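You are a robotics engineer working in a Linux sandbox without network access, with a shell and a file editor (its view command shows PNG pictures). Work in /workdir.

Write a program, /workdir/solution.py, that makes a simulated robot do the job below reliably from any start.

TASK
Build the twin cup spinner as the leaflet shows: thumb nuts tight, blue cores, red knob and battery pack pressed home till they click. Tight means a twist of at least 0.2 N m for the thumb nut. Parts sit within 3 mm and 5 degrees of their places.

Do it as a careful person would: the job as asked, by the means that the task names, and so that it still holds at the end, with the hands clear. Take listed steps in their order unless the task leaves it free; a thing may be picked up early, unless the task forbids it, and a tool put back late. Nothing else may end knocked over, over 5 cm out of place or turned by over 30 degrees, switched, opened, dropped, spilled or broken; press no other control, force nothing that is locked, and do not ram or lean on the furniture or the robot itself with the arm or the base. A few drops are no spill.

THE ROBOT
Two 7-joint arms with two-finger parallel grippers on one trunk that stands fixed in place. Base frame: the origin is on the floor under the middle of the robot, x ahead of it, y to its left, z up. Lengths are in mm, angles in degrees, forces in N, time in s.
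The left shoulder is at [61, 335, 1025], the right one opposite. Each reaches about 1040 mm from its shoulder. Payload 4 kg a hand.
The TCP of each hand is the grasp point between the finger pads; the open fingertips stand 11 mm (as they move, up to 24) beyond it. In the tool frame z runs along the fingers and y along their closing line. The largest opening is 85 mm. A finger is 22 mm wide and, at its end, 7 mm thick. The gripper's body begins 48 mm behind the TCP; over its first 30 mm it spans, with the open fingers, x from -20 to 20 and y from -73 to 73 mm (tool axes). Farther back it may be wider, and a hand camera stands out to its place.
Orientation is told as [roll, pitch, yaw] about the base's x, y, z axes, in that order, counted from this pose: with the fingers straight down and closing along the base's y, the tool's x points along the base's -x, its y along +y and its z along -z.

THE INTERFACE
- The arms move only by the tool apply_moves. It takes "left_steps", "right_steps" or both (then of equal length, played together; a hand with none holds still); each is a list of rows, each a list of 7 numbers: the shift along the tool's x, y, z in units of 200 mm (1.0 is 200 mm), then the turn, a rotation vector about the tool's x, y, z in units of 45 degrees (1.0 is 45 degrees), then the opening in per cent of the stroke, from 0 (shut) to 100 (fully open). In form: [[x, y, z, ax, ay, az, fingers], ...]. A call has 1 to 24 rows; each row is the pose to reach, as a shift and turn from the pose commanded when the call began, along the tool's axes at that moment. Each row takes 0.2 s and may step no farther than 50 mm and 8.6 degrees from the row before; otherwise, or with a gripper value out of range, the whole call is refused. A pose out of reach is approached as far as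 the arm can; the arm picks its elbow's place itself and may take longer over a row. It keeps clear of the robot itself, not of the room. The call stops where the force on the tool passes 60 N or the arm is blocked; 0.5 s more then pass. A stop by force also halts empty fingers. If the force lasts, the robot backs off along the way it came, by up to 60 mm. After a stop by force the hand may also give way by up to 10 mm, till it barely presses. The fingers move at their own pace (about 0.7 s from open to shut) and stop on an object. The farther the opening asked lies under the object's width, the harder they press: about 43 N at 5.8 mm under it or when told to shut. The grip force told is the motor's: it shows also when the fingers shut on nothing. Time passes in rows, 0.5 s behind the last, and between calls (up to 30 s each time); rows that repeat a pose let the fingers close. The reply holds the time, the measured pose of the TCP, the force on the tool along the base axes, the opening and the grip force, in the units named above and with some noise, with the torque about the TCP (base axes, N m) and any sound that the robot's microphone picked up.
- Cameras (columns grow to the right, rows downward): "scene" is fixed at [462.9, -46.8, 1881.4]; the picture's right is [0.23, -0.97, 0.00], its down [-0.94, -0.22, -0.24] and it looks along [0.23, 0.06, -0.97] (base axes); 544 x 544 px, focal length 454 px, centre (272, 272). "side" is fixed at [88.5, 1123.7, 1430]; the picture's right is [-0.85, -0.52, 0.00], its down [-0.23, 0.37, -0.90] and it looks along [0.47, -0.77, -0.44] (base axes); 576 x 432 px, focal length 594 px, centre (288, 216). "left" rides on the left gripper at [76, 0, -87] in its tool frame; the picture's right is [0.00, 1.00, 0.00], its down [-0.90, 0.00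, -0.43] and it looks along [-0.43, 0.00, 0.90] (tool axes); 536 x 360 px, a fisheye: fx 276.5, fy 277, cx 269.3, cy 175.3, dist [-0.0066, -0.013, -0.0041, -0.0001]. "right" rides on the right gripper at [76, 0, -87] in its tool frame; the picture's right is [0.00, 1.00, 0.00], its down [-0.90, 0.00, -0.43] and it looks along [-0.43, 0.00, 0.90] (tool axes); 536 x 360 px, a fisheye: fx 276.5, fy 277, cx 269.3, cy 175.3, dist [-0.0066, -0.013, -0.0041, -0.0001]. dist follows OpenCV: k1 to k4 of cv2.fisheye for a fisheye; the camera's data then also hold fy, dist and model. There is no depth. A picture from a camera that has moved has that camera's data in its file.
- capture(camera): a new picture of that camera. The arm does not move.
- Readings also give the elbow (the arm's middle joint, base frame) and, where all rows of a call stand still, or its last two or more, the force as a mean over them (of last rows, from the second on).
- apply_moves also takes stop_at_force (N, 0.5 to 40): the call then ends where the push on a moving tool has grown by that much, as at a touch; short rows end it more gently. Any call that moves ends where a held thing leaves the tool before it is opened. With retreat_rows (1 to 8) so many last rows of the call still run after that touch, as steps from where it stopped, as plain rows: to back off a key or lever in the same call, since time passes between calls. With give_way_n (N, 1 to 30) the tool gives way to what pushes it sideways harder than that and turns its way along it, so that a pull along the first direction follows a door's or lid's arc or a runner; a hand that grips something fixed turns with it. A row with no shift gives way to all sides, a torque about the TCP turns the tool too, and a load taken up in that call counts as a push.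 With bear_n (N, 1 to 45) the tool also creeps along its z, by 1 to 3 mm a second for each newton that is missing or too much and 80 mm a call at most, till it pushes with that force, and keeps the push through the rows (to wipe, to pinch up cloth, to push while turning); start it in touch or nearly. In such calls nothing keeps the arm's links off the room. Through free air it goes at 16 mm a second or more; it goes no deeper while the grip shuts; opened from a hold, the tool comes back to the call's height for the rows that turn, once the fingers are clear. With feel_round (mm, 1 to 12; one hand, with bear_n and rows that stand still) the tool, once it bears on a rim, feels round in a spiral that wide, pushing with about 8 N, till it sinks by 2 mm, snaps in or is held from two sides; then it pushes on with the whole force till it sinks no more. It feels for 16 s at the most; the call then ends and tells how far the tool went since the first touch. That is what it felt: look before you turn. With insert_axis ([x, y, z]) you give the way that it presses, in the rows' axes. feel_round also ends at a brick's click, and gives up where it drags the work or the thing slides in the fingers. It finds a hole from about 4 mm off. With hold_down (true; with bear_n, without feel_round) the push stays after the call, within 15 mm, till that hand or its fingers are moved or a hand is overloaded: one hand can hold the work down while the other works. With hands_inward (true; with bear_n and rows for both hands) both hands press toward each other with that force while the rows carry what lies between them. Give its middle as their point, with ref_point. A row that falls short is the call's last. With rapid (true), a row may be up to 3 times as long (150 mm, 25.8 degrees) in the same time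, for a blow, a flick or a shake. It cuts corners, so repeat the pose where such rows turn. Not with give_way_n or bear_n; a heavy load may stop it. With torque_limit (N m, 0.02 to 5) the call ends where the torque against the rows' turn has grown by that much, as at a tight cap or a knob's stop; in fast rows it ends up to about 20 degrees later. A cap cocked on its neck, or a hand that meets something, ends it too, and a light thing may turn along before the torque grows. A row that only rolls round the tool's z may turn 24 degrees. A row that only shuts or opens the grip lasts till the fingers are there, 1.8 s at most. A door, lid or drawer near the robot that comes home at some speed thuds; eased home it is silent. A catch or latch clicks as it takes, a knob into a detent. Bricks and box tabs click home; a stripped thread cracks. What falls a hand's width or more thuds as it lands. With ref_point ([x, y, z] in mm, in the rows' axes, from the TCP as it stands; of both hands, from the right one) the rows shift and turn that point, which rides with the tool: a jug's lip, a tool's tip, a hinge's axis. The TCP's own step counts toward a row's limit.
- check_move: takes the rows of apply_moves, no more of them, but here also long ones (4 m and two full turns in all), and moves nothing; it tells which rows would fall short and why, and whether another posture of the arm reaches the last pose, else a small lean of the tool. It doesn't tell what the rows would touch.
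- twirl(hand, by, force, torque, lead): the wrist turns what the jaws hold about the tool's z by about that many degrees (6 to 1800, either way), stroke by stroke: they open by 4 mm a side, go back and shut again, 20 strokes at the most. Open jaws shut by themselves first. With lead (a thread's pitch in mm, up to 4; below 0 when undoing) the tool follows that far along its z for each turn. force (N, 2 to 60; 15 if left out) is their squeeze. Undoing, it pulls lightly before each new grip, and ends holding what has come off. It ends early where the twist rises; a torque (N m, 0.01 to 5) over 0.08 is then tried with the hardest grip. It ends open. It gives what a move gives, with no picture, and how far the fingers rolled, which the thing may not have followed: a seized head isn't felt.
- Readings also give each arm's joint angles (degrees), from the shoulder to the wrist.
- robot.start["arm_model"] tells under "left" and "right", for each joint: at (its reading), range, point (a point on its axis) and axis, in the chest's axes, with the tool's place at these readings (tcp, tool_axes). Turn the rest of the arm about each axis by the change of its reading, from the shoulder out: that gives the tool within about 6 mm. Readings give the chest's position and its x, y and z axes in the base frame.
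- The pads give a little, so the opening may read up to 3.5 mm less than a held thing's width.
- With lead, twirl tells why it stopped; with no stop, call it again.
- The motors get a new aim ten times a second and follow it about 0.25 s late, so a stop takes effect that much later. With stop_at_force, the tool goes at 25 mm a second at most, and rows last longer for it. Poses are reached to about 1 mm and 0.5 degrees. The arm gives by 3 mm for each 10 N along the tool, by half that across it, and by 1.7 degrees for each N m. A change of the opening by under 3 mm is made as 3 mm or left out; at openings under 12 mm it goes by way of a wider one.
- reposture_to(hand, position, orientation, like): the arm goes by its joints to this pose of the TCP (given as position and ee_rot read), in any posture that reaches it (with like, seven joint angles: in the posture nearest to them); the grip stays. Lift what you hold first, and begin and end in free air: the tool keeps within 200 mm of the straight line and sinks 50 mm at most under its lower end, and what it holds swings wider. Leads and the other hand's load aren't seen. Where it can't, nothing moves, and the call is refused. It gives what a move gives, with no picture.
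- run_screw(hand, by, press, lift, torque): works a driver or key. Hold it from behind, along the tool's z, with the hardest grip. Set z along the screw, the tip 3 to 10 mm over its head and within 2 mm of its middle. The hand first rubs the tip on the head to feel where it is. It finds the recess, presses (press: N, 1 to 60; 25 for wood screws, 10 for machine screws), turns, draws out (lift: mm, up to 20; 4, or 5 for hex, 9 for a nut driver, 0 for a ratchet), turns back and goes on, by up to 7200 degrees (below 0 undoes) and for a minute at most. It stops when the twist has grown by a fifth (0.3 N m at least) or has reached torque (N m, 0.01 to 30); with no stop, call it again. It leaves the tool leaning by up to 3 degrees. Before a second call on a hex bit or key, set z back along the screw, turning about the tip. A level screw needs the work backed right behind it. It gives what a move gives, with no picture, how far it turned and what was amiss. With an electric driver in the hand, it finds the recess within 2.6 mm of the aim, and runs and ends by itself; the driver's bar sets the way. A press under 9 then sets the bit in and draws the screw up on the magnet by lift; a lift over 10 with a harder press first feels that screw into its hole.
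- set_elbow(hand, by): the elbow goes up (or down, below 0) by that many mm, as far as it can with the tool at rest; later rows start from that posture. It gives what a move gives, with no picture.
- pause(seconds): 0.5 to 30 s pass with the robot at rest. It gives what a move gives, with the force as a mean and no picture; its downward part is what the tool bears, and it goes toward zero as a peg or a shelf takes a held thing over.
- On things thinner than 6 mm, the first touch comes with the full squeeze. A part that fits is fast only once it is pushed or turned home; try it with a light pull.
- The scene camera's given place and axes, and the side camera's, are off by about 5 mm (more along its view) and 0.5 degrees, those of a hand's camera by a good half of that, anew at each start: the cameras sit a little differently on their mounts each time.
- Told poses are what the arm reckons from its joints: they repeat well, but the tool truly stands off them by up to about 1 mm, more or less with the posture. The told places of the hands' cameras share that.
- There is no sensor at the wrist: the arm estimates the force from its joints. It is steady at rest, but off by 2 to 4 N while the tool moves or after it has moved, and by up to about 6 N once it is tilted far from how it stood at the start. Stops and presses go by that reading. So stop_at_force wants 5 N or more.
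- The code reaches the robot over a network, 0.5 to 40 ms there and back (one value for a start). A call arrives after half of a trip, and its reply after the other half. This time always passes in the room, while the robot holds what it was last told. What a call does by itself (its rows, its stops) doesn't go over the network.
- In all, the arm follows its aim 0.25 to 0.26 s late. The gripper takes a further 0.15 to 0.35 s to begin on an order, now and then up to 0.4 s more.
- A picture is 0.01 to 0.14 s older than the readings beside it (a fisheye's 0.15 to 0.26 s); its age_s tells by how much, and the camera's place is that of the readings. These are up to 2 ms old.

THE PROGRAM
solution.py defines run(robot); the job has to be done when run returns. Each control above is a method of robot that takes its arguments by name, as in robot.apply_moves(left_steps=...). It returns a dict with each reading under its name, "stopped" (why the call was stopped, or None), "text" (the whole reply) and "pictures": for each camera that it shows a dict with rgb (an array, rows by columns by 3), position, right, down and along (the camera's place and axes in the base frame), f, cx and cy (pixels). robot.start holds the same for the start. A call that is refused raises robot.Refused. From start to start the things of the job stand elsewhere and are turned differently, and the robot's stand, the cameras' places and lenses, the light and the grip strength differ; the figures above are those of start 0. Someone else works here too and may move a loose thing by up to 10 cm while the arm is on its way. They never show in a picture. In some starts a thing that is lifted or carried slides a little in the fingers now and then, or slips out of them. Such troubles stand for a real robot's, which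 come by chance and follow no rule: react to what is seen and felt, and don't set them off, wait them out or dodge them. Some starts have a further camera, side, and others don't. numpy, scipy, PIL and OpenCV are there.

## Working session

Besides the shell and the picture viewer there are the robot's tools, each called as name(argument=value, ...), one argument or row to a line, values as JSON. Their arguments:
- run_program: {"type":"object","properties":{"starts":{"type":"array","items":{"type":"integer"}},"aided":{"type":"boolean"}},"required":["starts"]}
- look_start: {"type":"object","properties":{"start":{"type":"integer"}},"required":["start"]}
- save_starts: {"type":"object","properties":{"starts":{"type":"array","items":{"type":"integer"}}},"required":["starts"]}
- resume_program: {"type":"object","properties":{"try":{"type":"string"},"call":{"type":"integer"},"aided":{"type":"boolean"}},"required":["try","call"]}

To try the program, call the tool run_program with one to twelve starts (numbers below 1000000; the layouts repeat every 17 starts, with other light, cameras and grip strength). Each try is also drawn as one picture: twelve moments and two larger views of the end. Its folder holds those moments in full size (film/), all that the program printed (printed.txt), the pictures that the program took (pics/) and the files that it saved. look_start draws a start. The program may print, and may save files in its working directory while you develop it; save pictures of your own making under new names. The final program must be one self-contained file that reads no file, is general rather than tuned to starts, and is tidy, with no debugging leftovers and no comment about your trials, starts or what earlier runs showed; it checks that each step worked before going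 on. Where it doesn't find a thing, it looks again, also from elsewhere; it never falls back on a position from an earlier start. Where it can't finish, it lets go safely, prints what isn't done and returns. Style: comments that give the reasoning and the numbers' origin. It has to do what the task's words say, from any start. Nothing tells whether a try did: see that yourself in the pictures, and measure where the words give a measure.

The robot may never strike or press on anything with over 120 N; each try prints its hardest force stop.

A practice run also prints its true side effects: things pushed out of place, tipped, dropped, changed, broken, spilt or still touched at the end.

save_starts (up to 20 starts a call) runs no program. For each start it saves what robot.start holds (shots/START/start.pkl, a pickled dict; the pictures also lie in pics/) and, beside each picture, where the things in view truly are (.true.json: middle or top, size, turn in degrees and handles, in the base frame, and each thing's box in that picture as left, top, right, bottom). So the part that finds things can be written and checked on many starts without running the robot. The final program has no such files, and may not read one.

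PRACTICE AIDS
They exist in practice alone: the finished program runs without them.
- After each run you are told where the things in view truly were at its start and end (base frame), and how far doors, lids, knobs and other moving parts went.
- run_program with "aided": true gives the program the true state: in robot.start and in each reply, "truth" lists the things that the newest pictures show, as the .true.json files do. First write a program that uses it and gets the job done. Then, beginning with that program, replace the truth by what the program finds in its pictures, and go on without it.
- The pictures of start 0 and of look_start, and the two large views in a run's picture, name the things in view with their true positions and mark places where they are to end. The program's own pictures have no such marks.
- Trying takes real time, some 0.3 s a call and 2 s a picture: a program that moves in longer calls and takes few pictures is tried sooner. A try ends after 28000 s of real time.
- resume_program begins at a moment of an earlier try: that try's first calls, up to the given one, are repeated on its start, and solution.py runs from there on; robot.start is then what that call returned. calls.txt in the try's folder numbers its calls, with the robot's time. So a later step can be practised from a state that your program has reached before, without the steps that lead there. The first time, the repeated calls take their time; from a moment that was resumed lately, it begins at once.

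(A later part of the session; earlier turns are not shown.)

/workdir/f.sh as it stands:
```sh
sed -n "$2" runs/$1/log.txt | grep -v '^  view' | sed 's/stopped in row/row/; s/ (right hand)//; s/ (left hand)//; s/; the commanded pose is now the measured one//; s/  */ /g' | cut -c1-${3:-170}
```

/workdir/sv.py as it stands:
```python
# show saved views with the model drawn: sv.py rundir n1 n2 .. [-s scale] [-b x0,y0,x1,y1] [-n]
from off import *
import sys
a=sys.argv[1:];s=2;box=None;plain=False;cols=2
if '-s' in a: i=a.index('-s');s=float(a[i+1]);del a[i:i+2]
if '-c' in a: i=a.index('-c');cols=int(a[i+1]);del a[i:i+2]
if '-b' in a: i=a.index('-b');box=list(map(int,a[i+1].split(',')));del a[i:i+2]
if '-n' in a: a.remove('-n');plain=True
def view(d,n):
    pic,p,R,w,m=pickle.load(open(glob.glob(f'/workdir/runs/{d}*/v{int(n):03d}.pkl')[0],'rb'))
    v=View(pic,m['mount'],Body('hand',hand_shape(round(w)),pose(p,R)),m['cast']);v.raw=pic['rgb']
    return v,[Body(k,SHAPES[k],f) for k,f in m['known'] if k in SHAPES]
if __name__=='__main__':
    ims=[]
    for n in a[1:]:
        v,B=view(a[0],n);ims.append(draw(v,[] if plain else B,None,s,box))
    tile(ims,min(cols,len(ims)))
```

```bash
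cd /workdir && grep -n -B3 -A1 -E "^review battery \[769.18|^review battery \[766.28" runs/041_start3[02]/log.txt | grep view; sed -n '1180,1212p' runs/041_start30/log.txt | grep -v ^plan | cut -c1-140 | tail -12; cat sv2.py
```

```text
runs/041_start30/log.txt-1229-  view 166 right
runs/041_start30/log.txt:1230:review battery [769.18 -80.36 759.63] y150.2 t90.1 moved [ 3.73 -1.72  1.09] [-0.36 -0.05  6.4 ] 0.85/124 0.2s
runs/041_start32/log.txt-1233-  view 168 left
runs/041_start32/log.txt:1234:review battery [766.28 -72.28 759.45] y99.6 t91.2 moved [ 3.55 -0.78 -0.01] [-0.87 -1.12  6.24] 0.87/140 0.2s
  #698 t1369 6 r stop=10 571.5 -320.1 781.4 | 0.1 10.1 -161.9 F 0.1 1.7 1.4 w 53.2 
  #699 t1371 1 r  571.3 -320.0 781.2 | 0.1 10.0 -161.8 F 0.0 1.6 1.5 w 40.0 
  #700 t1372 4 r  570.9 -319.8 796.1 | 0.1 10.0 -161.9 F 1.5 0.0 -3.2 w 40.0 
  #701 t1373 5 r  570.4 -319.5 901.6 | 0.1 10.1 -161.8 F 0.5 -0.5 -1.8 w 40.0 
  #702 t1376 5 r  703.6 -161.4 899.3 | -0.1 9.3 163.7 F 0.1 1.9 -0.3 w 40.0 
  #703 t1378 4 r  754.8 -92.6 900.0 | 0.2 10.2 150.1 F 0.6 -0.7 -1.8 w 40.0 
  view 165 right
load battery moved (tool axes) [ 0.02  0.23 -0.11] [0.15 0.12 0.02] 0.86/86 0.1s
  #705 t1380 8 r  755.3 -94.4 799.0 | 0.2 10.2 150.1 F 1.4 1.9 -3.1 w 40.0 
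  #706 t1383 11 r stop=6 755.8 -94.2 773.3 | 0.0 9.6 150.0 F 0.0 -0.5 0.7 w 40.0 stopped in row 11 (right hand): FORCE; 
  #707 t1384 1 r  755.7 -94.2 773.3 | 0.0 9.5 150.0 F -0.1 -0.5 0.3 w 48.0 
  #708 t1386 4 r  750.4 -91.3 807.6 | 0.0 9.6 150.0 F 1.7 2.3 -2.2 w 48.0 
# sv2.py run:view:kind[:index] ...  -> crops round that kind's believed place (plain | model)
from sv import *
ims=[]
for a in sys.argv[1:]:
    r,n,kind,*ix=a.split(':');v,B=view(r,n)
    P=sorted([p for p in B if p.kind==kind],key=lambda p:length(p.centre-v.hand.place));p=P[int(ix[0]) if ix else 0]
    c=v.project(p.centre);r=min(p.radius*277/length(p.centre-v.place)+22,170);s=200/r;c=np.clip(c,r,v.size-r)
    print(a,'sup %.2f n %d colour %.2f'%(support(p,[v],B),len(edge_hits(p,[v],B)),colour_share(v,p,B)))
    for M in ([],[p]): ims.append(draw(v,M,B,s,(c[0]-r,c[1]-r,c[0]+r,c[1]+r)))
tile(ims,4)
```

```bash
cd /workdir && export OMP_NUM_THREADS=1; python3 sv2.py 041_start30:166:battery 041_start30:167:battery 041_start32:168:battery 041_start32:169:battery
```

```text
041_start30:166:battery sup 0.71 n 100 colour 0.80
041_start30:167:battery sup 0.56 n 100 colour 0.88
041_start32:168:battery sup 0.66 n 100 colour 0.93
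041_start32:169:battery sup 0.73 n 100 colour 0.94
```

View /workdir/v/a.png

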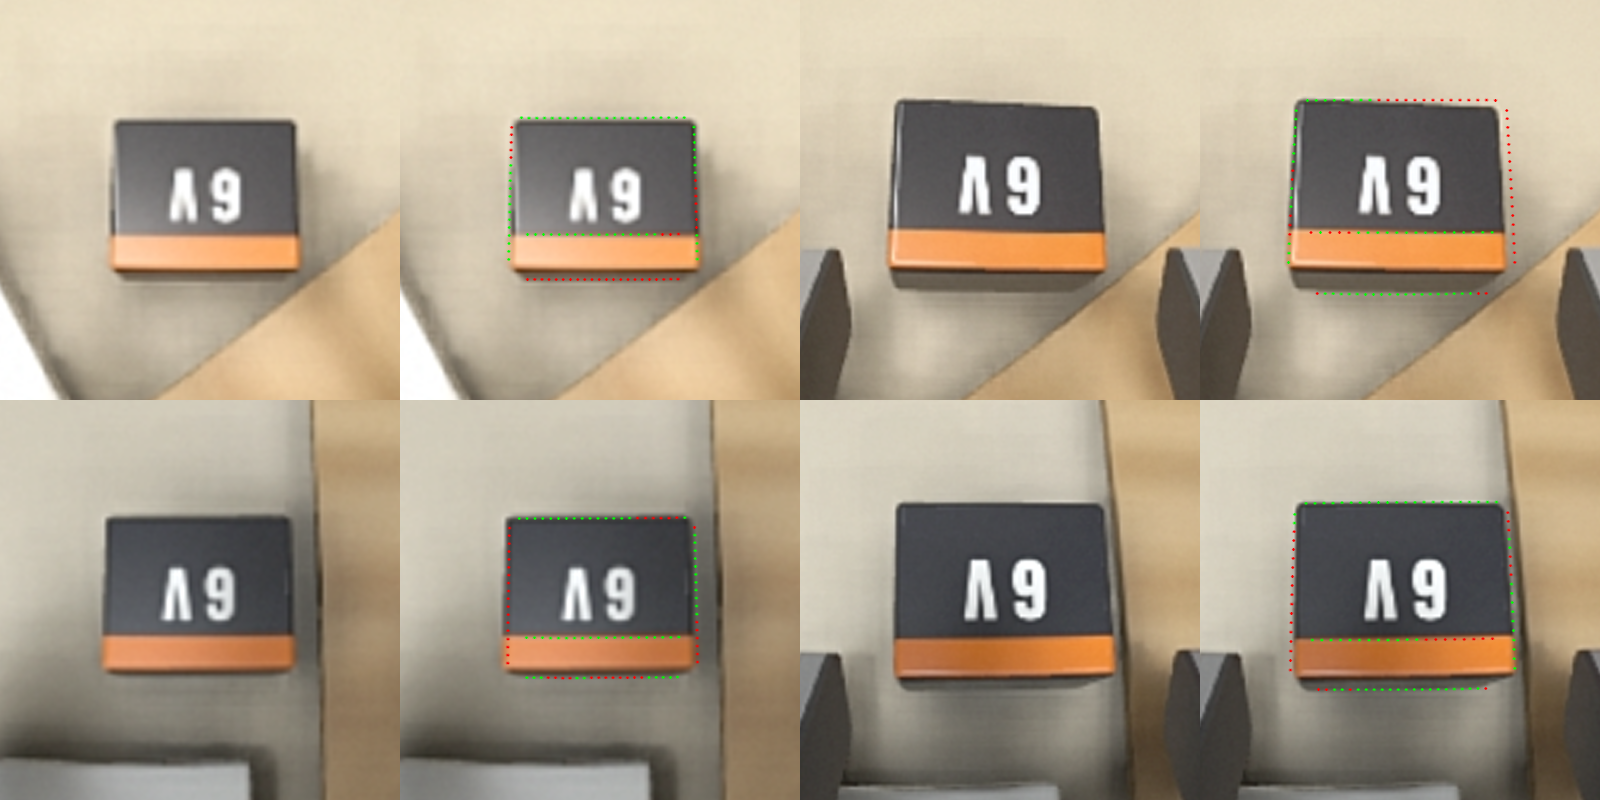

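```bash
cd /workdir && sh f.sh 041_start31 '335,368p' | grep -v "^plan.*NONE" ; echo ...; sh f.sh 041_start31 '432,520p' | grep -v "^plan.*NONE"
```

```text
load bar moved (tool axes) [-0.43 0.01 -0.09] [-0. -0.25 0.04] 0.80/86 0.1s
sight bar left 41.27 [0.48 0.17 0. ] [-0.09 0.02 -0.03]
 #191 t294 2 r 580.2 117.1 874.5 | 0.1 0.1 -179.4 F 0.9 -0.7 0.2 w 14.1 
work [603.29 82.24 756.15] y-89.5 t0.2 moved [ 0.11 -0.13 0.08] [-0.05 -0.03 -0.11] 0.75/1245 0.2s
load bar moved (tool axes) [-0.01 0.01 0.05] [-0.01 -0.04 0.02] 0.79/86 0.1s
sight bar left 31.95 [0.2 0.27 0. ] [-0.09 0.04 0.06]
 #193 t295 2 r 580.0 117.4 868.9 | 0.1 0.2 -179.4 F 1.3 -0.1 1.9 w 14.1 
 #194 t297 14 r stop=8 579.8 117.6 850.8 | 0.1 0.6 -179.6 F -0.5 0.5 1.7 w 14.1 row 10: FORCE; 
work [603.33 82.22 756.29] y-89.5 t0.1 moved [0.01 0.04 0.14] [ 0.04 0.03 -0.01] 0.75/1110 0.2s
load bar moved (tool axes) [0.6 0.07 0.24] [-0.02 0.2 0.06] 0.74/79 0.1s
measure bar left 8.03 [-0.25 0.16 0. ] [ 0.19 -0.01 -0.18] 0.72/82
sight bar left 8.03 [-0.25 0.16 0. ] [ 0.19 -0.01 -0.18]
 #196 t315 1 r bear_n=9 feel_round=3 578.2 115.6 842.6 | -0.8 1.4 179.9 F 2.2 4.7 10.1 w 14.1 
 >> ['the right tool went since the first touch: [-1.8, -1.8, -0.5]']
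work [603.38 81.79 755.95] y-89.5 t0.2 moved [ 0.43 0.04 -0.35] [-0.04 -0.02 0.02] 0.74/1071 0.2s
load bar moved (tool axes) [-0.23 -0.26 -0.03] [ 0.08 -0.23 -0.33] 0.77/80 0.1s
measure bar left 0.54 [ 0.93 0.04 -0. ] [-0.05 0.02 -0.28] 0.77/85
sight bar left 0.54 [ 0.93 0.04 -0. ] [-0.05 0.02 -0.28]
 #198 t317 4 r stop=8 578.2 115.5 842.6 | -1.0 1.5 179.9 F 1.9 4.5 17.1 w 14.1 
work [603.39 81.92 756.08] y-89.6 t0.2 moved [-0.13 0.02 0.13] [-0. 0.02 -0.05] 0.74/1067 0.2s
load bar moved (tool axes) [0.08 0.04 0.11] [-0.03 -0.01 -0. ] 0.76/85 0.1s
measure bar left 0.32 [1.06 0.04 0. ] [-0.02 0.02 -0.23] 0.76/88
sight bar left 0.32 [1.06 0.04 0. ] [-0.02 0.02 -0.23]
 #200 t319 1 r 578.2 115.6 842.6 | -1.0 1.4 -180.0 F -0.1 0.6 1.4 w 22.1 
 #201 t321 4 r 575.3 109.9 863.3 | -0.3 0.7 179.5 F 0.1 1.1 -0.9 w 22.1 
TROUBLE in fit_part an arm fell short of a pose
--- SETBACK an arm fell short of a pose @ build fit_part let_go move drive
 #203 t323 1 r 575.0 110.4 863.1 | 0.1 1.1 179.5 F 0.1 0.5 -0.4 w 30.7 
 #204 t325 7 r stop=15 574.1 110.9 898.0 | 0.1 1.1 179.5 F 0.0 -0.7 -0.2 w 30.7 
 #205 t329 15 r 443.4 -401.1 1174.6 | 0.0 -0.1 -179.8 F -0.6 0.1 0.4 w 30.7 
...
 #240 t378 4 l stop=8 602.8 116.5 842.5 | 0.3 0.1 -179.5 F -1.5 1.9 2.1 w 13.6 row 4: FORCE; 
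work [603.14 81.73 756.02] y-89.5 t0.2 moved [-0.18 -0.24 -0.63] [-0.07 0.03 0.03] 0.77/972 0.4s
load bar moved (tool axes) [ -0.4 -0.06 -11.47] [-0.01 -7.03 -0.04] 0.77/67 0.1s
measure bar left 12.11 [ 0.11 0. -0. ] [-0.03 0.01 0.05] 0.46/88
sight bar left 12.11 [ 0.11 0. -0. ] [-0.03 0.01 0.05]
 #242 t396 1 l bear_n=9 feel_round=3 602.3 116.3 839.7 | 0.1 1.3 -178.8 F -1.8 -0.2 9.0 w 14.1 
 >> ['the left tool went since the first touch: [-0.3, 0.1, -2.0]']
work [603.22 81.48 756.12] y-89.5 t0.2 moved [0.25 0.08 0.11] [ 0.06 0.03 -0.01] 0.76/940 0.2s
load bar moved (tool axes) [-0.36 0.31 -0.57] [ 0.03 -5.81 0.52] 0.78/68 0.1s
measure bar left 9.76 [ 0.27 -0.22 0. ] [-0.04 0.02 -0.1 ] 0.55/80
sight bar left 9.76 [ 0.27 -0.22 0. ] [-0.04 0.02 -0.1 ]
 #244 t398 8 l stop=8 602.2 116.3 840.0 | 0.1 1.3 -178.8 F -2.1 1.6 3.1 w 14.1 row 3: FORCE; 
work [603.19 81.52 756.14] y-89.5 t0.1 moved [-0.04 -0.03 0.01] [-0.02 0.05 0.03] 0.77/937 0.2s
load bar moved (tool axes) [ 0.31 0.06 -0.51] [ 0.02 -3.41 -0.21] 0.74/64 0.1s
measure bar left 10.53 [ 0.27 -0.29 0. ] [-0.06 0.02 -0.13] 0.58/79
sight bar left 10.53 [ 0.27 -0.29 0. ] [-0.06 0.02 -0.13]
 #246 t400 7 l stop=12 602.2 116.5 872.5 | 0.2 1.4 -178.7 F 0.8 1.7 0.6 w 14.1 
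 #247 t401 2 l 602.7 116.2 869.1 | 0.1 1.4 -178.7 F 0.9 0.7 0.9 w 14.1 
work [603.22 81.46 756.16] y-89.5 t0.1 moved [0.06 0.02 0.03] [ 0.04 -0.01 -0.01] 0.79/1072 0.3s
load bar moved (tool axes) [ 0.14 -0.03 1.45] [ 0.01 -4.22 -0.41] 0.77/76 0.1s
sight bar left 38.16 [0.35 0.41 0. ] [-4.22 -0.03 0.39]
 #249 t403 2 l 601.3 116.6 863.8 | 0.1 5.6 -179.3 F 0.3 1.1 -1.0 w 14.1 
work [602.96 81.34 756.08] y-89.6 t0.2 moved [ 0.11 -0.26 -0.09] [-0.04 -0.06 -0.14] 0.80/1074 0.3s
load bar moved (tool axes) [-0.39 0.02 -0.24] [ 0.04 -0.17 -0.12] 0.77/76 0.1s
sight bar left 33.27 [-0.05 -0.22 -0. ] [-0.15 0.1 0.04]
 #251 t404 3 l 601.3 116.6 856.6 | 0.0 5.5 -179.3 F 0.7 2.4 0.4 w 14.1 
 #252 t406 14 l stop=8 601.8 116.2 840.9 | 0.4 5.9 -179.2 F -0.5 3.0 2.3 w 13.6 row 8: FORCE; 
work [603.03 81.47 756.33] y-89.5 t0.2 moved [-0.12 0.08 0.26] [-0.03 -0. 0.07] 0.77/960 0.2s
load bar moved (tool axes) [-0.06 0.01 -0.03] [ 0.02 0.08 -0.07] 0.78/72 0.1s
measure bar left 10.15 [0.45 0.2 0. ] [0.04 0.03 0.11] 0.77/71
sight bar left 10.15 [0.45 0.2 0. ] [0.04 0.03 0.11]
 #254 t413 1 l bear_n=9 feel_round=3 600.4 116.8 840.5 | 0.6 7.0 179.8 F 0.3 1.0 2.7 w 14.1 row 1: it sank and bears again, or is held from two sides
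 >> ['the left tool went since the first touch: [-1.5, 0.7, -0.3]']
work [602.84 81.57 756.29] y-89.7 t0.2 moved [-0.1 -0.19 -0.04] [ 0.03 -0. -0.12] 0.71/984 0.2s
load bar moved (tool axes) [0.09 0. 0.08] [ 0.13 -0.13 -0.46] 0.76/72 0.1s
measure bar left 9.75 [ 0.03 -0.3 0. ] [-0.02 0. -0.3 ] 0.77/70
sight bar left 9.75 [ 0.03 -0.3 0. ] [-0.02 0. -0.3 ]
 #256 t414 8 l stop=8 600.4 116.7 840.5 | 0.6 7.0 179.7 F 0.2 1.3 2.2 w 14.1 row 3: FORCE; 
work [602.89 81.57 756.32] y-89.7 t0.2 moved [0. 0.05 0.02] [ 0.01 -0. -0. ] 0.71/984 0.3s
load bar moved (tool axes) [-0.14 -0.03 -0.1 ] [-0.02 -0. 0.07] 0.77/69 0.1s
measure bar left 9.80 [ 0.1 -0.29 0. ] [-0.03 0.01 -0.46] 0.76/69
sight bar left 9.80 [ 0.1 -0.29 0. ] [-0.03 0.01 -0.46]
 #258 t417 7 l stop=12 600.5 117.0 873.4 | 0.6 7.0 179.7 F 0.2 1.6 -1.4 w 14.1 
 #259 t418 2 l 600.5 116.4 871.0 | 0.6 7.0 -179.8 F 0.8 1.4 -0.8 w 14.1 
work [603.21 80.83 756.54] y-89.7 t0.0 moved [0.74 0.32 0.22] [ 0.09 0.19 -0.05] 0.63/1071 0.3s
load bar moved (tool axes) [0.15 0.05 0.08] [-0.01 -0.02 0.06] 0.77/74 0.1s
sight bar left 39.91 [-0.55 -0.26 0. ] [-0.14 -0.19 0.03]
 #261 t419 2 l 600.7 116.2 862.8 | 0.6 7.0 -179.8 F -0.5 0.5 -0.9 w 13.6 
work [603.05 80.96 756.49] y-89.7 t0.0 moved [-0.13 -0.16 -0.04] [-0.02 -0.02 0.02] 0.66/1067 0.3s
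load bar moved (tool axes) [-0.01 -0.04 -0. ] [-0.02 0.07 0.04] 0.77/74 0.1s
sight bar left 31.76 [-0.22 0.07 0. ] [-0.05 -0.18 -0.03]
 #263 t420 2 l 600.6 116.0 858.2 | 0.2 7.4 -179.9 F -0.2 0.8 0.0 w 13.6 
 #264 t423 15 l stop=8 600.9 116.1 840.5 | 0.5 7.0 -179.9 F -0.3 1.3 1.4 w 13.6 row 10: FORCE; 
work [602.86 81.64 756.33] y-89.7 t0.1 moved [-0.69 -0.18 -0.16] [-0.07 -0.11 0.04] 0.76/973 0.2s
load bar moved (tool axes) [-0.31 0.01 -0.19] [-0. -0.08 0.01] 0.75/69 0.1s
measure bar left 9.84 [ 0.64 -0. 0. ] [-0.01 0.04 -0.19] 0.75/69
sight bar left 9.84 [ 0.64 -0. 0. ] [-0.01 0.04 -0.19]
 #266 t440 1 l bear_n=9 feel_round=3 601.8 117.1 839.9 | 0.8 6.8 -179.9 F -2.8 -2.8 7.0 w 14.1 
 >> ['the left tool went since the first touch: [0.9, 1.4, -0.5]']
work [602.82 81.23 756.3 ] y-89.7 t0.2 moved [ 0.41 -0.05 -0.03] [ 0.04 -0.06 -0.05] 0.70/964 0.4s
load bar moved (tool axes) [-0.12 0.04 -0.08] [ 0.01 0.05 -0. ] 0.77/68 0.1s
measure bar left 9.38 [-0.56 0.05 0. ] [ 0.04 -0.04 -0.15] 0.73/69
sight bar left 9.38 [-0.56 0.05 0. ] [ 0.04 -0.04 -0.15]
 #268 t442 8 l stop=8 601.8 117.0 839.8 | 0.7 6.7 -179.9 F -1.4 0.8 1.7 w 14.1 row 3: FORCE; 
work [602.74 81.33 756.24] y-89.6 t0.2 moved [-0.1 -0.08 -0.06] [-0. 0.02 0.07] 0.70/962 0.2s
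load bar moved (tool axes) [ 0.58 -0.05 0.35] [ 0.01 0.07 -0.06] 0.74/67 0.1s
measure bar left 9.04 [-0.39 0.09 0. ] [ 0. -0.02 -0.11] 0.72/70
sight bar left 9.04 [-0.39 0.09 0. ] [ 0. -0.02 -0.11]
 #270 t444 7 l stop=12 601.8 117.3 874.3 | 0.8 6.7 -179.9 F -0.4 0.8 -0.4 w 14.1 
TROUBLE in fit_part the bar is held up 9.0 mm short
--- SETBACK the bar is held up 9.0 mm short @ build fit_part insert
 #272 t447 1 l 601.9 117.3 893.6 | 0.8 6.7 -179.9 F -0.8 -0.9 -1.8 w 14.1 
 #273 t448 2 l 603.3 117.1 892.8 | 0.3 0.3 -179.5 F 0.5 1.2 -0.7 w 13.6 
 #274 t451 11 l stop=6 602.9 116.2 841.3 | 0.6 -0.1 -179.5 F -1.1 1.0 1.6 w 13.6 row 11: FORCE; 
 #275 t452 1 l 602.9 116.4 841.6 | 0.3 -0.3 -179.4 F -0.5 1.0 1.2 w 22.4 
 #276 t453 4 l 602.8 116.5 876.8 | 0.3 -0.3 -179.5 F 0.2 0.3 0.3 w 22.4 
```

```bash
cd /workdir && wc -l src/*.py && cat src/k_fitting.py
```

```text
   237 src/a_geometry.py
   151 src/b_shapes.py
   259 src/c_vision.py
   438 src/d_finding.py
   186 src/e_arms.py
   147 src/f_grips.py
   280 src/g_bench.py
   106 src/h_base.py
    99 src/i_seats.py
   150 src/j_fetching.py
   270 src/k_fitting.py
   134 src/z_run.py
  2457 total


# ---------------------------------------------------------------- fitting one part

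def sight(bench, arm, seat):
    """Looks at the held part and its seat, and tells how far it has yet to go."""
    view = arm.look()
    bench.sight_work(view, seat.plays(bench))
    bench.sight_load(arm, view)
    if seat.engages(bench, arm.load):
        # One picture leaves a part's distance in doubt, but an engaged part can only be on the seat's line.
        measure(bench, seat, arm.load, [view])
        arm.note_load(arm.load.frame)
    return seat.left_to_go(bench, arm.load)


def measure(bench, seat, part, views):
    """Fits a part that should be in line with its seat to the views, and tells how far short of it the part is.

    From above, a part's height shows in little more than its size. So it is taken to be as far in as was thought,
    unless a fit that is free to go 6 mm either way is clearly better.
    """
    along, others, options = np.abs(seat.way), bench.others(part), []
    for span, par in ((0, 0.45), (6, 0.55)):
        trial = part.at(seat.in_line(bench, part, seat.left_to_go(bench, part)))
        spans, pairs = span * along + seat.slack, [(view, trial) for view in views]
        sigma = [*(0.5 - 0.3 * along + 0.7 * spans), 0.5, 0.5, 0.7]
        freedom = Freedom(sigma, [trial], [pose(trial.centre, bench.base[:3, :3])])
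        search(pairs, freedom, [*spans, 0, 0, 0], others)
        fit(pairs, [freedom], others)
        options.append((evidence(trial, views, others, par), trial))
    part.frame = max(options, key=lambda option: option[0])[1].frame
    if not any(shows(view, part, others) for view in views):
        raise Trouble(f"the {seat.kind} is not seen in its place")
    return seat.left_to_go(bench, part)


def look_down(bench, arm, seat):
    """A view of the seat from over it, with the fingers out of the way."""
    arm.opening = WIDEST
    arm.move(bench.raised(arm, arm.frame), pace=25, rest=2)
    view = arm.look()
    bench.sight_work(view, seat.plays(bench))
    return view


def line_up(bench, arm, seat):
    """Brings the load to just before its seat, by what the hand's camera shows of both.

    Each step goes the way that the part will, so that the joints' friction lags alike and drops out.
    """
    for back in (HOVER, HOVER / 2):
        arm.move(seat.tool(bench, arm, seat.entry + back), pace=BRISK, rest=1)
        sight(bench, arm, seat)
    arm.move(seat.tool(bench, arm, seat.entry + 3), pace=3)


def slide_home(bench, arm, seat):
    """Feeds the load along its way till it is home or held up; slowly where it engages and where it lands."""
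    # The rows reach far enough past the seat for the touch to end them; sideways the arm gives 1 mm a newton.
    backs, end = [seat.left_to_go(bench, arm.load)], seat.short - (5 if seat.way[2] else 16)
    while backs[-1] > end:
        slow = backs[-1] > seat.entry - 3 or backs[-1] < seat.short + 6
        backs.append(backs[-1] - (1.5 if slow else 5))
    start = arm.frame if seat.engages(bench, arm.load) else seat.tool(bench, arm, backs[0])
    arm.feel([shifted(start, (backs[0] - back) * seat.direction(bench)) for back in backs[1:]], 8)
    return sight(bench, arm, seat)


def feel_for_seat(bench, arm, seat):
    """Rubs the load round on the rim that holds it up, till it drops in."""
    axis = arm.frame[:3, :3].T @ seat.direction(bench)
    play({arm: [arm.frame]}, bear_n=9, feel_round=3, insert_axis=axis.tolist())
    return sight(bench, arm, seat)


def withdraw(bench, arm, seat):
    """Draws the load straight back from its seat."""
    back = seat.entry + HOVER + 3 - seat.left_to_go(bench, arm.load)
    arm.feel(arm.way(shifted(arm.frame, -max(back, 1) * seat.direction(bench)), pace=5), 12)


def insert(bench, arm, seat):
    """Gets the load as far into its seat as it slides; if feeling round won't do, it is drawn back to start anew."""
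    for _ in range(3):
        if not seat.engages(bench, arm.load):
            line_up(bench, arm, seat)
        left = slide_home(bench, arm, seat)
        if left > seat.short + 2.3:
            feel_for_seat(bench, arm, seat)
            left = slide_home(bench, arm, seat)
        if left < seat.short + 2.3:
            return
        withdraw(bench, arm, seat)
    raise Trouble(f"the {seat.kind} is held up {left:.1f} mm short")


def take_in_place(bench, seat):
    """Takes hold of a seat's part where it sits."""
    def locate(part, views):
        bench.sight_work(views[-1], seat.plays(bench))
        measure(bench, seat, part, views[-1:])

    for _ in range(2):
        plan = plan_carry(seat.part, [seat.part.frame], seat.arms(bench), bench.others(seat.part), bench.ceiling())
        if plan and bench.take(seat.part, plan, locate):
            return plan
    raise Trouble(f"the fingers can't get at the {seat.kind}")


def press_home(bench, seat, hands, **how):
    """Pushes harder by steps till the catch clicks, and eases off again. Push fits take 30 N at the most."""
    for force in (22, 33, 42):
        play({hand: [hand.frame] * 8 for hand in hands}, bear_n=force, **how)
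        seat.clicked |= any(hand.heard_click for hand in hands)
        if seat.clicked:
            break
    for _ in range(2):
        if not play({hand: [hand.frame] * 8 for hand in hands}, bear_n=3, **how):
            break
    if not seat.clicked:
        raise Trouble(f"the {seat.kind} did not click")


def press_core(bench, seat):
    """A core goes on sideways, which would push the base away; so the right hand pushes back at the arbor's far end.

    Its open fingers stand astride the gear's hub and bear on the disc, which also puts the gear against its collar.
    """
    gear_seat, left, right = seat.host.riders[0], bench.left, bench.right

    def astride():
        # The tips lead by 5 degrees, so that they touch first, near the axis; they start 3 mm off the disc.
        axes = tool_axes(bearing(bench.base[:3, 0]), 5 * bench.base[:3, 1])
        return backed(pose(carry(gear_seat.part.frame, 24 * X) - 4 * Z, axes), tip_reach(right.opening))

    right.opening, right.heard_click = 34, False
    bench.travel(right, backed(astride(), STANDOFF))
    right.move(backed(astride(), STANDOFF), pace=BRISK, rest=1)
    view = right.look()
    bench.sight_work(view, seat.plays(bench))
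    measure(bench, gear_seat, gear_seat.part, [view])
    bench.close_in(right, astride())
    middle = carry(inverse(right.frame), (left.place + right.place) / 2)
    press_home(bench, seat, bench.arms, hands_inward=True, ref_point=middle.tolist())
    right.opening = 44
    right.move(right.frame @ pose(7 * X), pace=3)
    right.move(backed(right.frame, STANDOFF), pace=10)
    bench.rise(right)
    # Arbor, gear and core are one piece now. It is left in the middle of its end play, for all three parts' sake.
    way = seat.direction(bench)
    for _ in range(2):
        sight(bench, left, seat)
        off = (carry(seat.host.frame(bench), seat.place) - left.load.place) @ way
        if abs(off) > 0.7:
            left.move(shifted(left.frame, np.clip(off, -2, 2) * way), pace=1)
        seat.host.part.frame = shifted(seat.host.part.frame, -seat.left_to_go(bench, left.load) * way)
        gear_seat.part.frame = gear_seat.in_line(bench, gear_seat.part)
        if abs(off) < 1.5:
            break


def fit_part(bench, seat):
    """Fits a part from the table, or finishes with one that was left partway in."""
    if seat.part:
        plan = take_in_place(bench, seat)
        bench.loose.append(seat.part)
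        seat.detach(bench)
    else:
        plan, seat.clicked = fetch(bench, seat), False
        bench.travel(plan.arm, shifted(plan.goal, -(seat.entry + HOVER) * seat.direction(bench)) @ plan.grip)
    arm, part = plan.arm, plan.arm.load
    arm.heard_click = False
    insert(bench, arm, seat)
    if seat.kind == "core":
        press_core(bench, seat)
    elif seat.clicks:
        press_home(bench, seat, [arm], insert_axis=(arm.frame[:3, :3].T @ seat.direction(bench)).tolist())
    seat.attach(bench, part)
    bench.let_go(arm, plan.release_opening)
    if seat.kind != "gear":
        # Its weight or its catch should have taken the part the rest of the way.
        part.frame = seat.in_line(bench, part, 0 if seat.clicks else seat.short)
    measure(bench, seat, part, [look_down(bench, arm, seat)])
    # A nut has yet to be turned down and a gear to be pushed up, and a click tells more than a picture does.
    if not seat.is_home(bench, {"nut": seat.short, "gear": 1.5}.get(seat.kind, 1.5 * seat.clicks)):
        raise Trouble(f"the {seat.kind} does not sit in its place")
    seat.done = seat.kind != "nut"


# ---------------------------------------------------------------- the thumb nuts

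PITCH = 1.0  # A nut is seen to sink by this for each turn.
STROKE = 280.0  # The wrist rolls 175 degrees to each side; its last 35 are left unused.
# 0.2 N m are asked for. The wrist's estimate strays by about 0.1, so twice that is aimed at, which is still under half
# of what would turn the base. But a weak grip slips over the nut's corners at 0.3, so a proof has to ask for less.
FIRM_TWIST, PROVING_TWIST = 0.4, 0.25


def roll(arm, angle, step, sink=0.0, **options):
    """Works the fingers, sinks, and rolls about the tool's axis. Tells whether the twist ended the roll."""
    rolls = [arm.frame @ pose(sink * Z, yaw=np.sign(angle) * part) for part in spread(0, abs(angle), step)]
    stopped = play({arm: [arm.frame] + rolls}, **options)
    if stopped and "torque" not in stopped:
        raise Trouble(f"the turning of a nut was stopped: {stopped}")
    return bool(stopped)


def spin_down(arm, width, strokes):
    """Runs a nut down its stud in long, quick strokes. The grip is light, so the pads slip if the nut is seated."""
    for _ in range(strokes):
        # The hand first sinks by a little more than the nut will, which keeps the nut on the start of its thread.
        arm.opening = width - 3
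        roll(arm, STROKE, 23.5, 1.5)
        arm.opening = width + 9
        roll(arm, -STROKE, 23.5, PITCH * STROKE / 360 - 1.5)


def wring(arm, width, rest):
    """Turns a nut home in slow strokes with the hardest grip; it should be seated after rest degrees.

    The strokes go on till the twist is firm, or so far past the seat that the pads must have slipped and given all
    that they can. The nut counts as tight if two fresh grips then both meet the proving twist within a quarter turn.
    """
    start = arm.frame

    def stroke(angle, twist):
        arm.grip(0)
        felt = roll(arm, angle, 8, torque_limit=twist)
        arm.opening = width + 9
        roll(arm, -max(length(turn_vector(inverse(start) @ arm.frame)), 1), 23.5)
        arm.move(start)
        return felt

    for count in range(1, 5):
        seated = stroke(168, FIRM_TWIST) or 168 * count > rest + 100
        if seated and stroke(88, PROVING_TWIST) and stroke(88, PROVING_TWIST):
            return True
    return False


def tighten(bench, seat):
    """Turns the nut down till the wrist feels the twist, and looks whether it then sits on the bar."""
    nut = seat.part
    (centre, _, width, past, _), = PINCHES["nut"]

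    def upright(arm):
        place = carry(nut.frame, centre) + Z * (tip_reach(width) - past)
        return pose(place, tool_axes(bearing(place - arm.shoulder) + STROKE / 2))

    arm = min(bench.arms, key=lambda arm: arm.effort(upright(arm) @ pose(yaw=STROKE / 2), 5))
    for _ in range(3):
        arm.opening = width + 14
        bench.travel(arm, backed(upright(arm), STANDOFF))
        arm.move(backed(upright(arm), STANDOFF / 2), pace=BRISK, rest=1)
        view = arm.look()
        bench.sight_work(view)
        rest = measure(bench, seat, nut, [view]) / PITCH * 360
        bench.close_in(arm, upright(arm))
        # The last of the way is left to slow strokes, since quick ones would jerk the base once the nut is seated.
        strokes = max(int((rest - 150) / STROKE), 0)
        spin_down(arm, width, strokes)
        nut.frame = shifted(nut.frame, -Z * PITCH * strokes * STROKE / 360)
        tight = wring(arm, width, rest - strokes * STROKE)
        bench.let_go(arm, width + 14)
        nut.frame = seat.frame(bench)
        if measure(bench, seat, nut, [look_down(bench, arm, seat)]) < 1.6 and tight:
            seat.done = True
            return
    raise Trouble("a nut won't come tight")
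```

```bash
cd /workdir && cat src/j_fetching.py src/z_run.py
```

```text
# ---------------------------------------------------------------- getting a part into a grip that serves

def plan_fitting(bench, seat, part, others):
    way = seat.direction(bench)
    # A part that goes on sideways hides its seat unless the camera is ahead of it; the motor's pinion hides its foot.
    camera_side = bench.base[:3, 0] if seat.kind == "motor" else way * [1, 1, 0]
    return plan_carry(part, twins(seat.kind, seat.frame(bench)), seat.arms(bench), others, bench.ceiling(),
                      -way * (seat.entry + HOVER), 30, 2 * camera_side)


def free_spots(bench, part, rest, room, toward, on_plate):
    """Places where the part can stand flat with room all round, nearest to toward first; each a list of poses."""
    boards = [body for body in bench.known if body.kind in ("tray", "plate")]
    taken = [body.skin for body in bench.others(part, *boards) if body.kind not in ("table", "wall")]
    tree = cKDTree(np.vstack(taken + [bench.clutter])[:, :2])
    front = bench.scenery[0].place[0]
    grid = np.stack(np.meshgrid(spread(front + 40, 840, 12), spread(-540, 540, 12), [0]), -1).reshape(-1, 3)
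    grid[:, 2] = ground(grid, boards)
    grid = grid[on_plate | (grid[:, 2] < TABLE_TOP + 12)]
    grid = grid[np.argsort(np.linalg.norm((grid - toward)[:, :2], axis=1))]
    models, fits = [], []
    for yaw in range(0, 360, 30):
        model = part.at(pose(axes=turn(Z * yaw) @ rest))
        model.frame = shifted(model.frame, -model.centre * [1, 1, 0] - lowest(model) * Z)
        outline = np.unique(np.rint(model.skin[:, :2] / 12), axis=0) * 12
        feet = (grid[:, None] + np.pad(outline + 6 * unit(outline), [(0, 0), (0, 1)])).reshape(-1, 3)
        good = (ground(feet, boards) == feet[:, 2]) & (feet[:, 0] > front + 15)
        good[good] = tree.query(feet[good, :2], distance_upper_bound=room)[0] > room
        models.append(model)
        fits.append(good.reshape(len(grid), -1).all(1))
    fits, offered = np.array(fits).T, []
    for place, fit_at in zip(grid[fits.any(1)], fits[fits.any(1)]):
        if all(length(place - other) > 35 for other in offered):
            offered.append(place)
            yield [shifted(model.frame, place) for model, good in zip(models, fit_at) if good]


def resting_places(bench, part, rest, room, toward, on_plate):
    """Like free_spots; but a part that would roll away goes into an empty cradle."""
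    if rest is UPRIGHT and ROUND.get(part.kind) == 0:
        others = [other for other in bench.loose if other is not part]
        for cradle in bench.scenery:
            if cradle.shape is CRADLES[part.kind] and all(cradle.gap(other.skin) > 3 for other in others):
                yield twins(part.kind, cradle.frame)
    else:
        yield from itertools.islice(free_spots(bench, part, rest, room, toward, on_plate), 25)


def plan_standing(bench, seat, part, others, enough=4):
    """A way to stand the part upright where a hand can take it anew for its seat; the best of the first few found."""
    options = []
    for goals in resting_places(bench, part, UPRIGHT, 22, seat.frame(bench)[:3, 3], True):
        first = plan_carry(part, goals, bench.arms, others, bench.ceiling(), 20 * Z)
        second = first and plan_fitting(bench, seat, part.at(first.goal), others)
        if second:
            options.append((first.cost + second.cost, first))
        if len(options) == enough:
            break
    return min(options, key=lambda option: option[0])[1] if options else None


def plan_staging(bench, seat, part):
    """A way to lay the part in the open, so turned that it can be stood upright from there; or a step toward that."""
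    others, within, beyond = bench.others(part), [], []

    def lay(start, stop):
        # A nut is so small that a slanting finger meets the table first; it falls the last few millimetres.
        goals = twins(part.kind, shifted(stop, 4.5 * Z * (part.kind == "nut")))
        return plan_carry(part.at(start), goals, bench.arms, others, bench.ceiling(), 20 * Z)

    def serves(stop):
        return plan_standing(bench, seat, part.at(stop), others, 1)

    rests = [rest for rest in LOOKS[part.kind].rests if rest[2, 2] > min(part.frame[2, 2], 0) - 0.5]
    rests = sorted(rests, key=lambda rest: angle_between(rest[2], part.frame[2, :3]))[:2]
    for room, rest in itertools.product((45, 25), rests):
        for stops in itertools.islice(resting_places(bench, part, rest, room, np.array([670, -100, 0]), False), 5):
            # The hand has to come from the side of the part's top, which is easiest if that faces the robot.
            for stop in sorted(stops, key=lambda stop: stop[0, 2])[:5]:
                first = lay(part.frame, stop)
                if first and serves(stop):
                    return first
                (within if first else beyond).append(first or stop)
    for stop in itertools.islice(filter(serves, beyond), 4):
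        for first in sorted(within, key=lambda plan: plan.cost):
            if lay(first.goal, stop):
                return first
    return None


def plan_tipping(bench, bar):
    """A bar on its edge can't be pinched by its sides. Let go at a slant of over 30 degrees, it falls flat."""
    for goals in itertools.islice(free_spots(bench, bar, turn(-43 * Y), 25, bar.place, False), 10):
        goals = [twin for goal in goals for twin in twins(bar.kind, shifted(goal, 5 * Z))]
        plan = plan_carry(bar, goals, bench.arms, bench.others(bar), bench.ceiling(), 20 * Z)
        if plan:
            return plan
    return None


def plan_clearing(bench, part, can_do):
    """A neighbour that keeps the hand from doing something with the part, and a plan to set it aside."""
    for other in sorted(bench.loose, key=lambda body: body.gap(part.skin, 90)):
        if other is not part and other.gap(part.skin, 90) < 90 and can_do(bench.others(part, other)):
            for goals in resting_places(bench, other, UPRIGHT, 65, other.place, False):
                goals = [goal for goal in goals if other.at(goal).gap(part.skin, 90) >= 90]
                plan = goals and plan_carry(other, goals, bench.arms, bench.others(other), bench.ceiling(), 20 * Z)
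                if plan:
                    return other, plan
    return None


def next_carry(bench, seat):
    """The next part to take, the plan for it, and whether that ends in the seat."""
    parts = [part for part in bench.loose if part.kind == seat.kind]
    direct = [(part, plan_fitting(bench, seat, part, bench.others(part)), True) for part in parts]
    if any(plan for _, plan, _ in direct):
        return min((option for option in direct if option[1]), key=lambda option: option[1].cost)

    def can_lift(part, others):
        return plan_carry(part, [shifted(part.frame, 5 * Z)], bench.arms, others, bench.ceiling())

    free = [part for part in parts if can_lift(part, bench.others(part))]
    for part in free:
        if part.kind == "bar" and abs(part.frame[2, 2]) < 0.5:
            plan = plan_tipping(bench, part)
        else:
            plan = plan_standing(bench, seat, part, bench.others(part)) or plan_staging(bench, seat, part)
        if plan:
            return part, plan, False
    for part in parts:
        clearing = (plan_clearing(bench, part, lambda others: plan_fitting(bench, seat, part, others))
                    or plan_clearing(bench, part, lambda others: can_lift(part, others)))
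        if clearing:
            return *clearing, False
    raise Trouble(f"no grip on the {seat.kind} serves" if parts else f"no {seat.kind} is to be seen")


def fetch(bench, seat):
    """Takes up a part for the seat in a grip that serves to fit it."""
    for _ in range(8):
        part, plan, final = next_carry(bench, seat)
        if bench.take(part, plan, bench.review):
            bench.lift(plan.arm)
            if final:
                return plan
            bench.set_down(plan.arm, plan.goal, plan.release_opening)
    raise Trouble(f"the {seat.kind} could not be taken")


# ---------------------------------------------------------------- the whole job

# Each new look at the table is from other places than the last, in case something was hidden.
SURVEY_OFFSETS = ((0, 0, 0), (-25, 30, 15), (10, -30, 30), (-45, 0, 5))
MOST_SETBACKS = 7  # in a row, without another part fitted


def inspect(bench, seat, views):
    """Checks a fitted part against the views. It is given up only if its place is in plain sight and empty."""
    part, was = seat.part, seat.part.frame
    near = facing(views, part, bench.known)
    in_sight = len(edge_hits(part, near, bench.known)) > 60
    try:
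        measure(bench, seat, part, near)
        # From this far, a half hidden part's height is good to 3 mm only.
        if in_sight and support(part, near, bench.known) > 0.6 and not seat.is_near(bench, part, 5, 4, 6):
            seat.done = False
        else:
            part.frame = was
    except Trouble:
        part.frame = was
        if in_sight and not any(rider.part for rider in seat.riders):
            seat.detach(bench)


def look_into(bench, seat, views):
    """A part that slipped from the fingers over its seat may have dropped right in."""
    options = []
    for back in spread(0, seat.entry, 8):
        part = Body(seat.kind, SHAPES[seat.kind], shifted(seat.frame(bench), -back * seat.direction(bench)))
        near = facing(views, part, bench.known)
        with contextlib.suppress(Trouble):
            measure(bench, seat, part, near)
            if colour_share(near[0], part, bench.known) > 0.6:
                options.append((support(part, near, bench.known), part))
    proof, part = max(options, key=lambda option: option[0], default=(0, None))
    if proof > 0.55:
        seat.attach(bench, part)


def take_stock(bench, seats, offsets, anyhow):
    """Looks the table over: what sits in its seat, and where the other parts lie. Looks again if one is missing."""
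    for offset in itertools.islice(offsets, 3):
        views = bench.survey(offset)
        for seat in seats:
            if seat.part:
                inspect(bench, seat, views)
        empty = [seat for seat in seats if not seat.part]
        if empty and anyhow and sum(part.kind == empty[0].kind for part in bench.loose) < sum(
                seat.kind == empty[0].kind for seat in empty):
            look_into(bench, empty[0], views)
        if bench.find_loose([seat.kind for seat in empty if not seat.part], views, anyhow):
            return
        anyhow = True


def build(bench, seats):
    """Fits what is still to be fitted, in the leaflet's order."""
    # Once parts are on the base, it is moved only if it has strayed far; that is by the nuts, which may turn.
    if base_astray(bench) > (3 if any(seat.part for seat in seats) else 1):
        for seat in seats:
            seat.done &= seat.kind != "nut"
        bring_base(bench)
    for seat in (seat for seat in seats if seat.is_open):
        seat.tries = seat.tries + 1 if seat.part else 0
        if not (seat.kind == "nut" and seat.part and seat.is_home(bench, seat.short)):
            fit_part(bench, seat)
        if not seat.done:
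            tighten(bench, seat)


def unload(bench, arm, seat):
    """Gets rid of a held part: it is left in its seat if it is on its way in, and else put back by touch."""
    part = arm.load
    if seat and part.kind == seat.kind and seat.engages(bench, part):
        seat.clicked |= arm.heard_click
        seat.attach(bench, part)
    else:
        if seat and part.kind == seat.kind and seat.is_near(bench, part, seat.entry + 5, 15, 30):
            withdraw(bench, arm, seat)
        bench.travel(arm, arm.taken_at)
        arm.feel(arm.way(shifted(arm.taken_at, -3 * Z), pace=5), 6)
    bench.let_go(arm, min(arm.width + 9, WIDEST))


def free_hands(bench, seats):
    """After a setback, gets both hands empty and back to their perches without disturbing more."""
    seat = next((seat for seat in seats if not seat.part), None)
    reply = bench.robot.pause(seconds=1)
    for arm in bench.arms:
        arm.read(reply)
        if arm.load and arm.width < arm.taken_width - 4:
            bench.loose = [part for part in bench.loose if part is not arm.load]
            arm.load = None
    for arm in sorted(bench.arms, key=lambda arm: arm.load is not None):
        with contextlib.suppress(Trouble):
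            if arm.load:
                unload(bench, arm, seat)
            elif bench.raised(arm, arm.frame)[2, 3] > arm.place[2] + 2:
                arm.grip(max(arm.opening, min(arm.width + 9, WIDEST)) if arm.opening < arm.width else arm.opening)
                arm.feel(arm.way(backed(arm.frame, STANDOFF), pace=5), 15)
            bench.rise(arm)
    for arm in bench.arms:
        with contextlib.suppress(Trouble):
            bench.park(arm)
    bench.take_posture()


def run(robot):
    bench, seats = Bench(robot), leaflet()
    offsets, setbacks, most_done, finished = itertools.cycle(SURVEY_OFFSETS), 0, 0, False
    bench.take_posture()
    while not finished and setbacks < MOST_SETBACKS:
        try:
            take_stock(bench, seats, offsets, setbacks > 0)
            finished = not any(seat.is_open for seat in seats)
            if not finished:
                build(bench, seats)
        except (Trouble, robot.Refused, ValueError) as trouble:
            print("Setback:", trouble)
            with contextlib.suppress(robot.Refused):
                free_hands(bench, seats)
        done = sum(seat.done for seat in seats)
        setbacks, most_done = 1 if done > most_done else setbacks + 1, max(done, most_done)
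    with contextlib.suppress(Trouble):
        for arm in bench.arms:
            bench.park(arm)
    undone = [seat.kind for seat in seats if not seat.done]
    if finished and not undone:
        print("The spinner is built.")
    else:
        print("Not done:", ", ".join(undone) or "the last look at the spinner")
```

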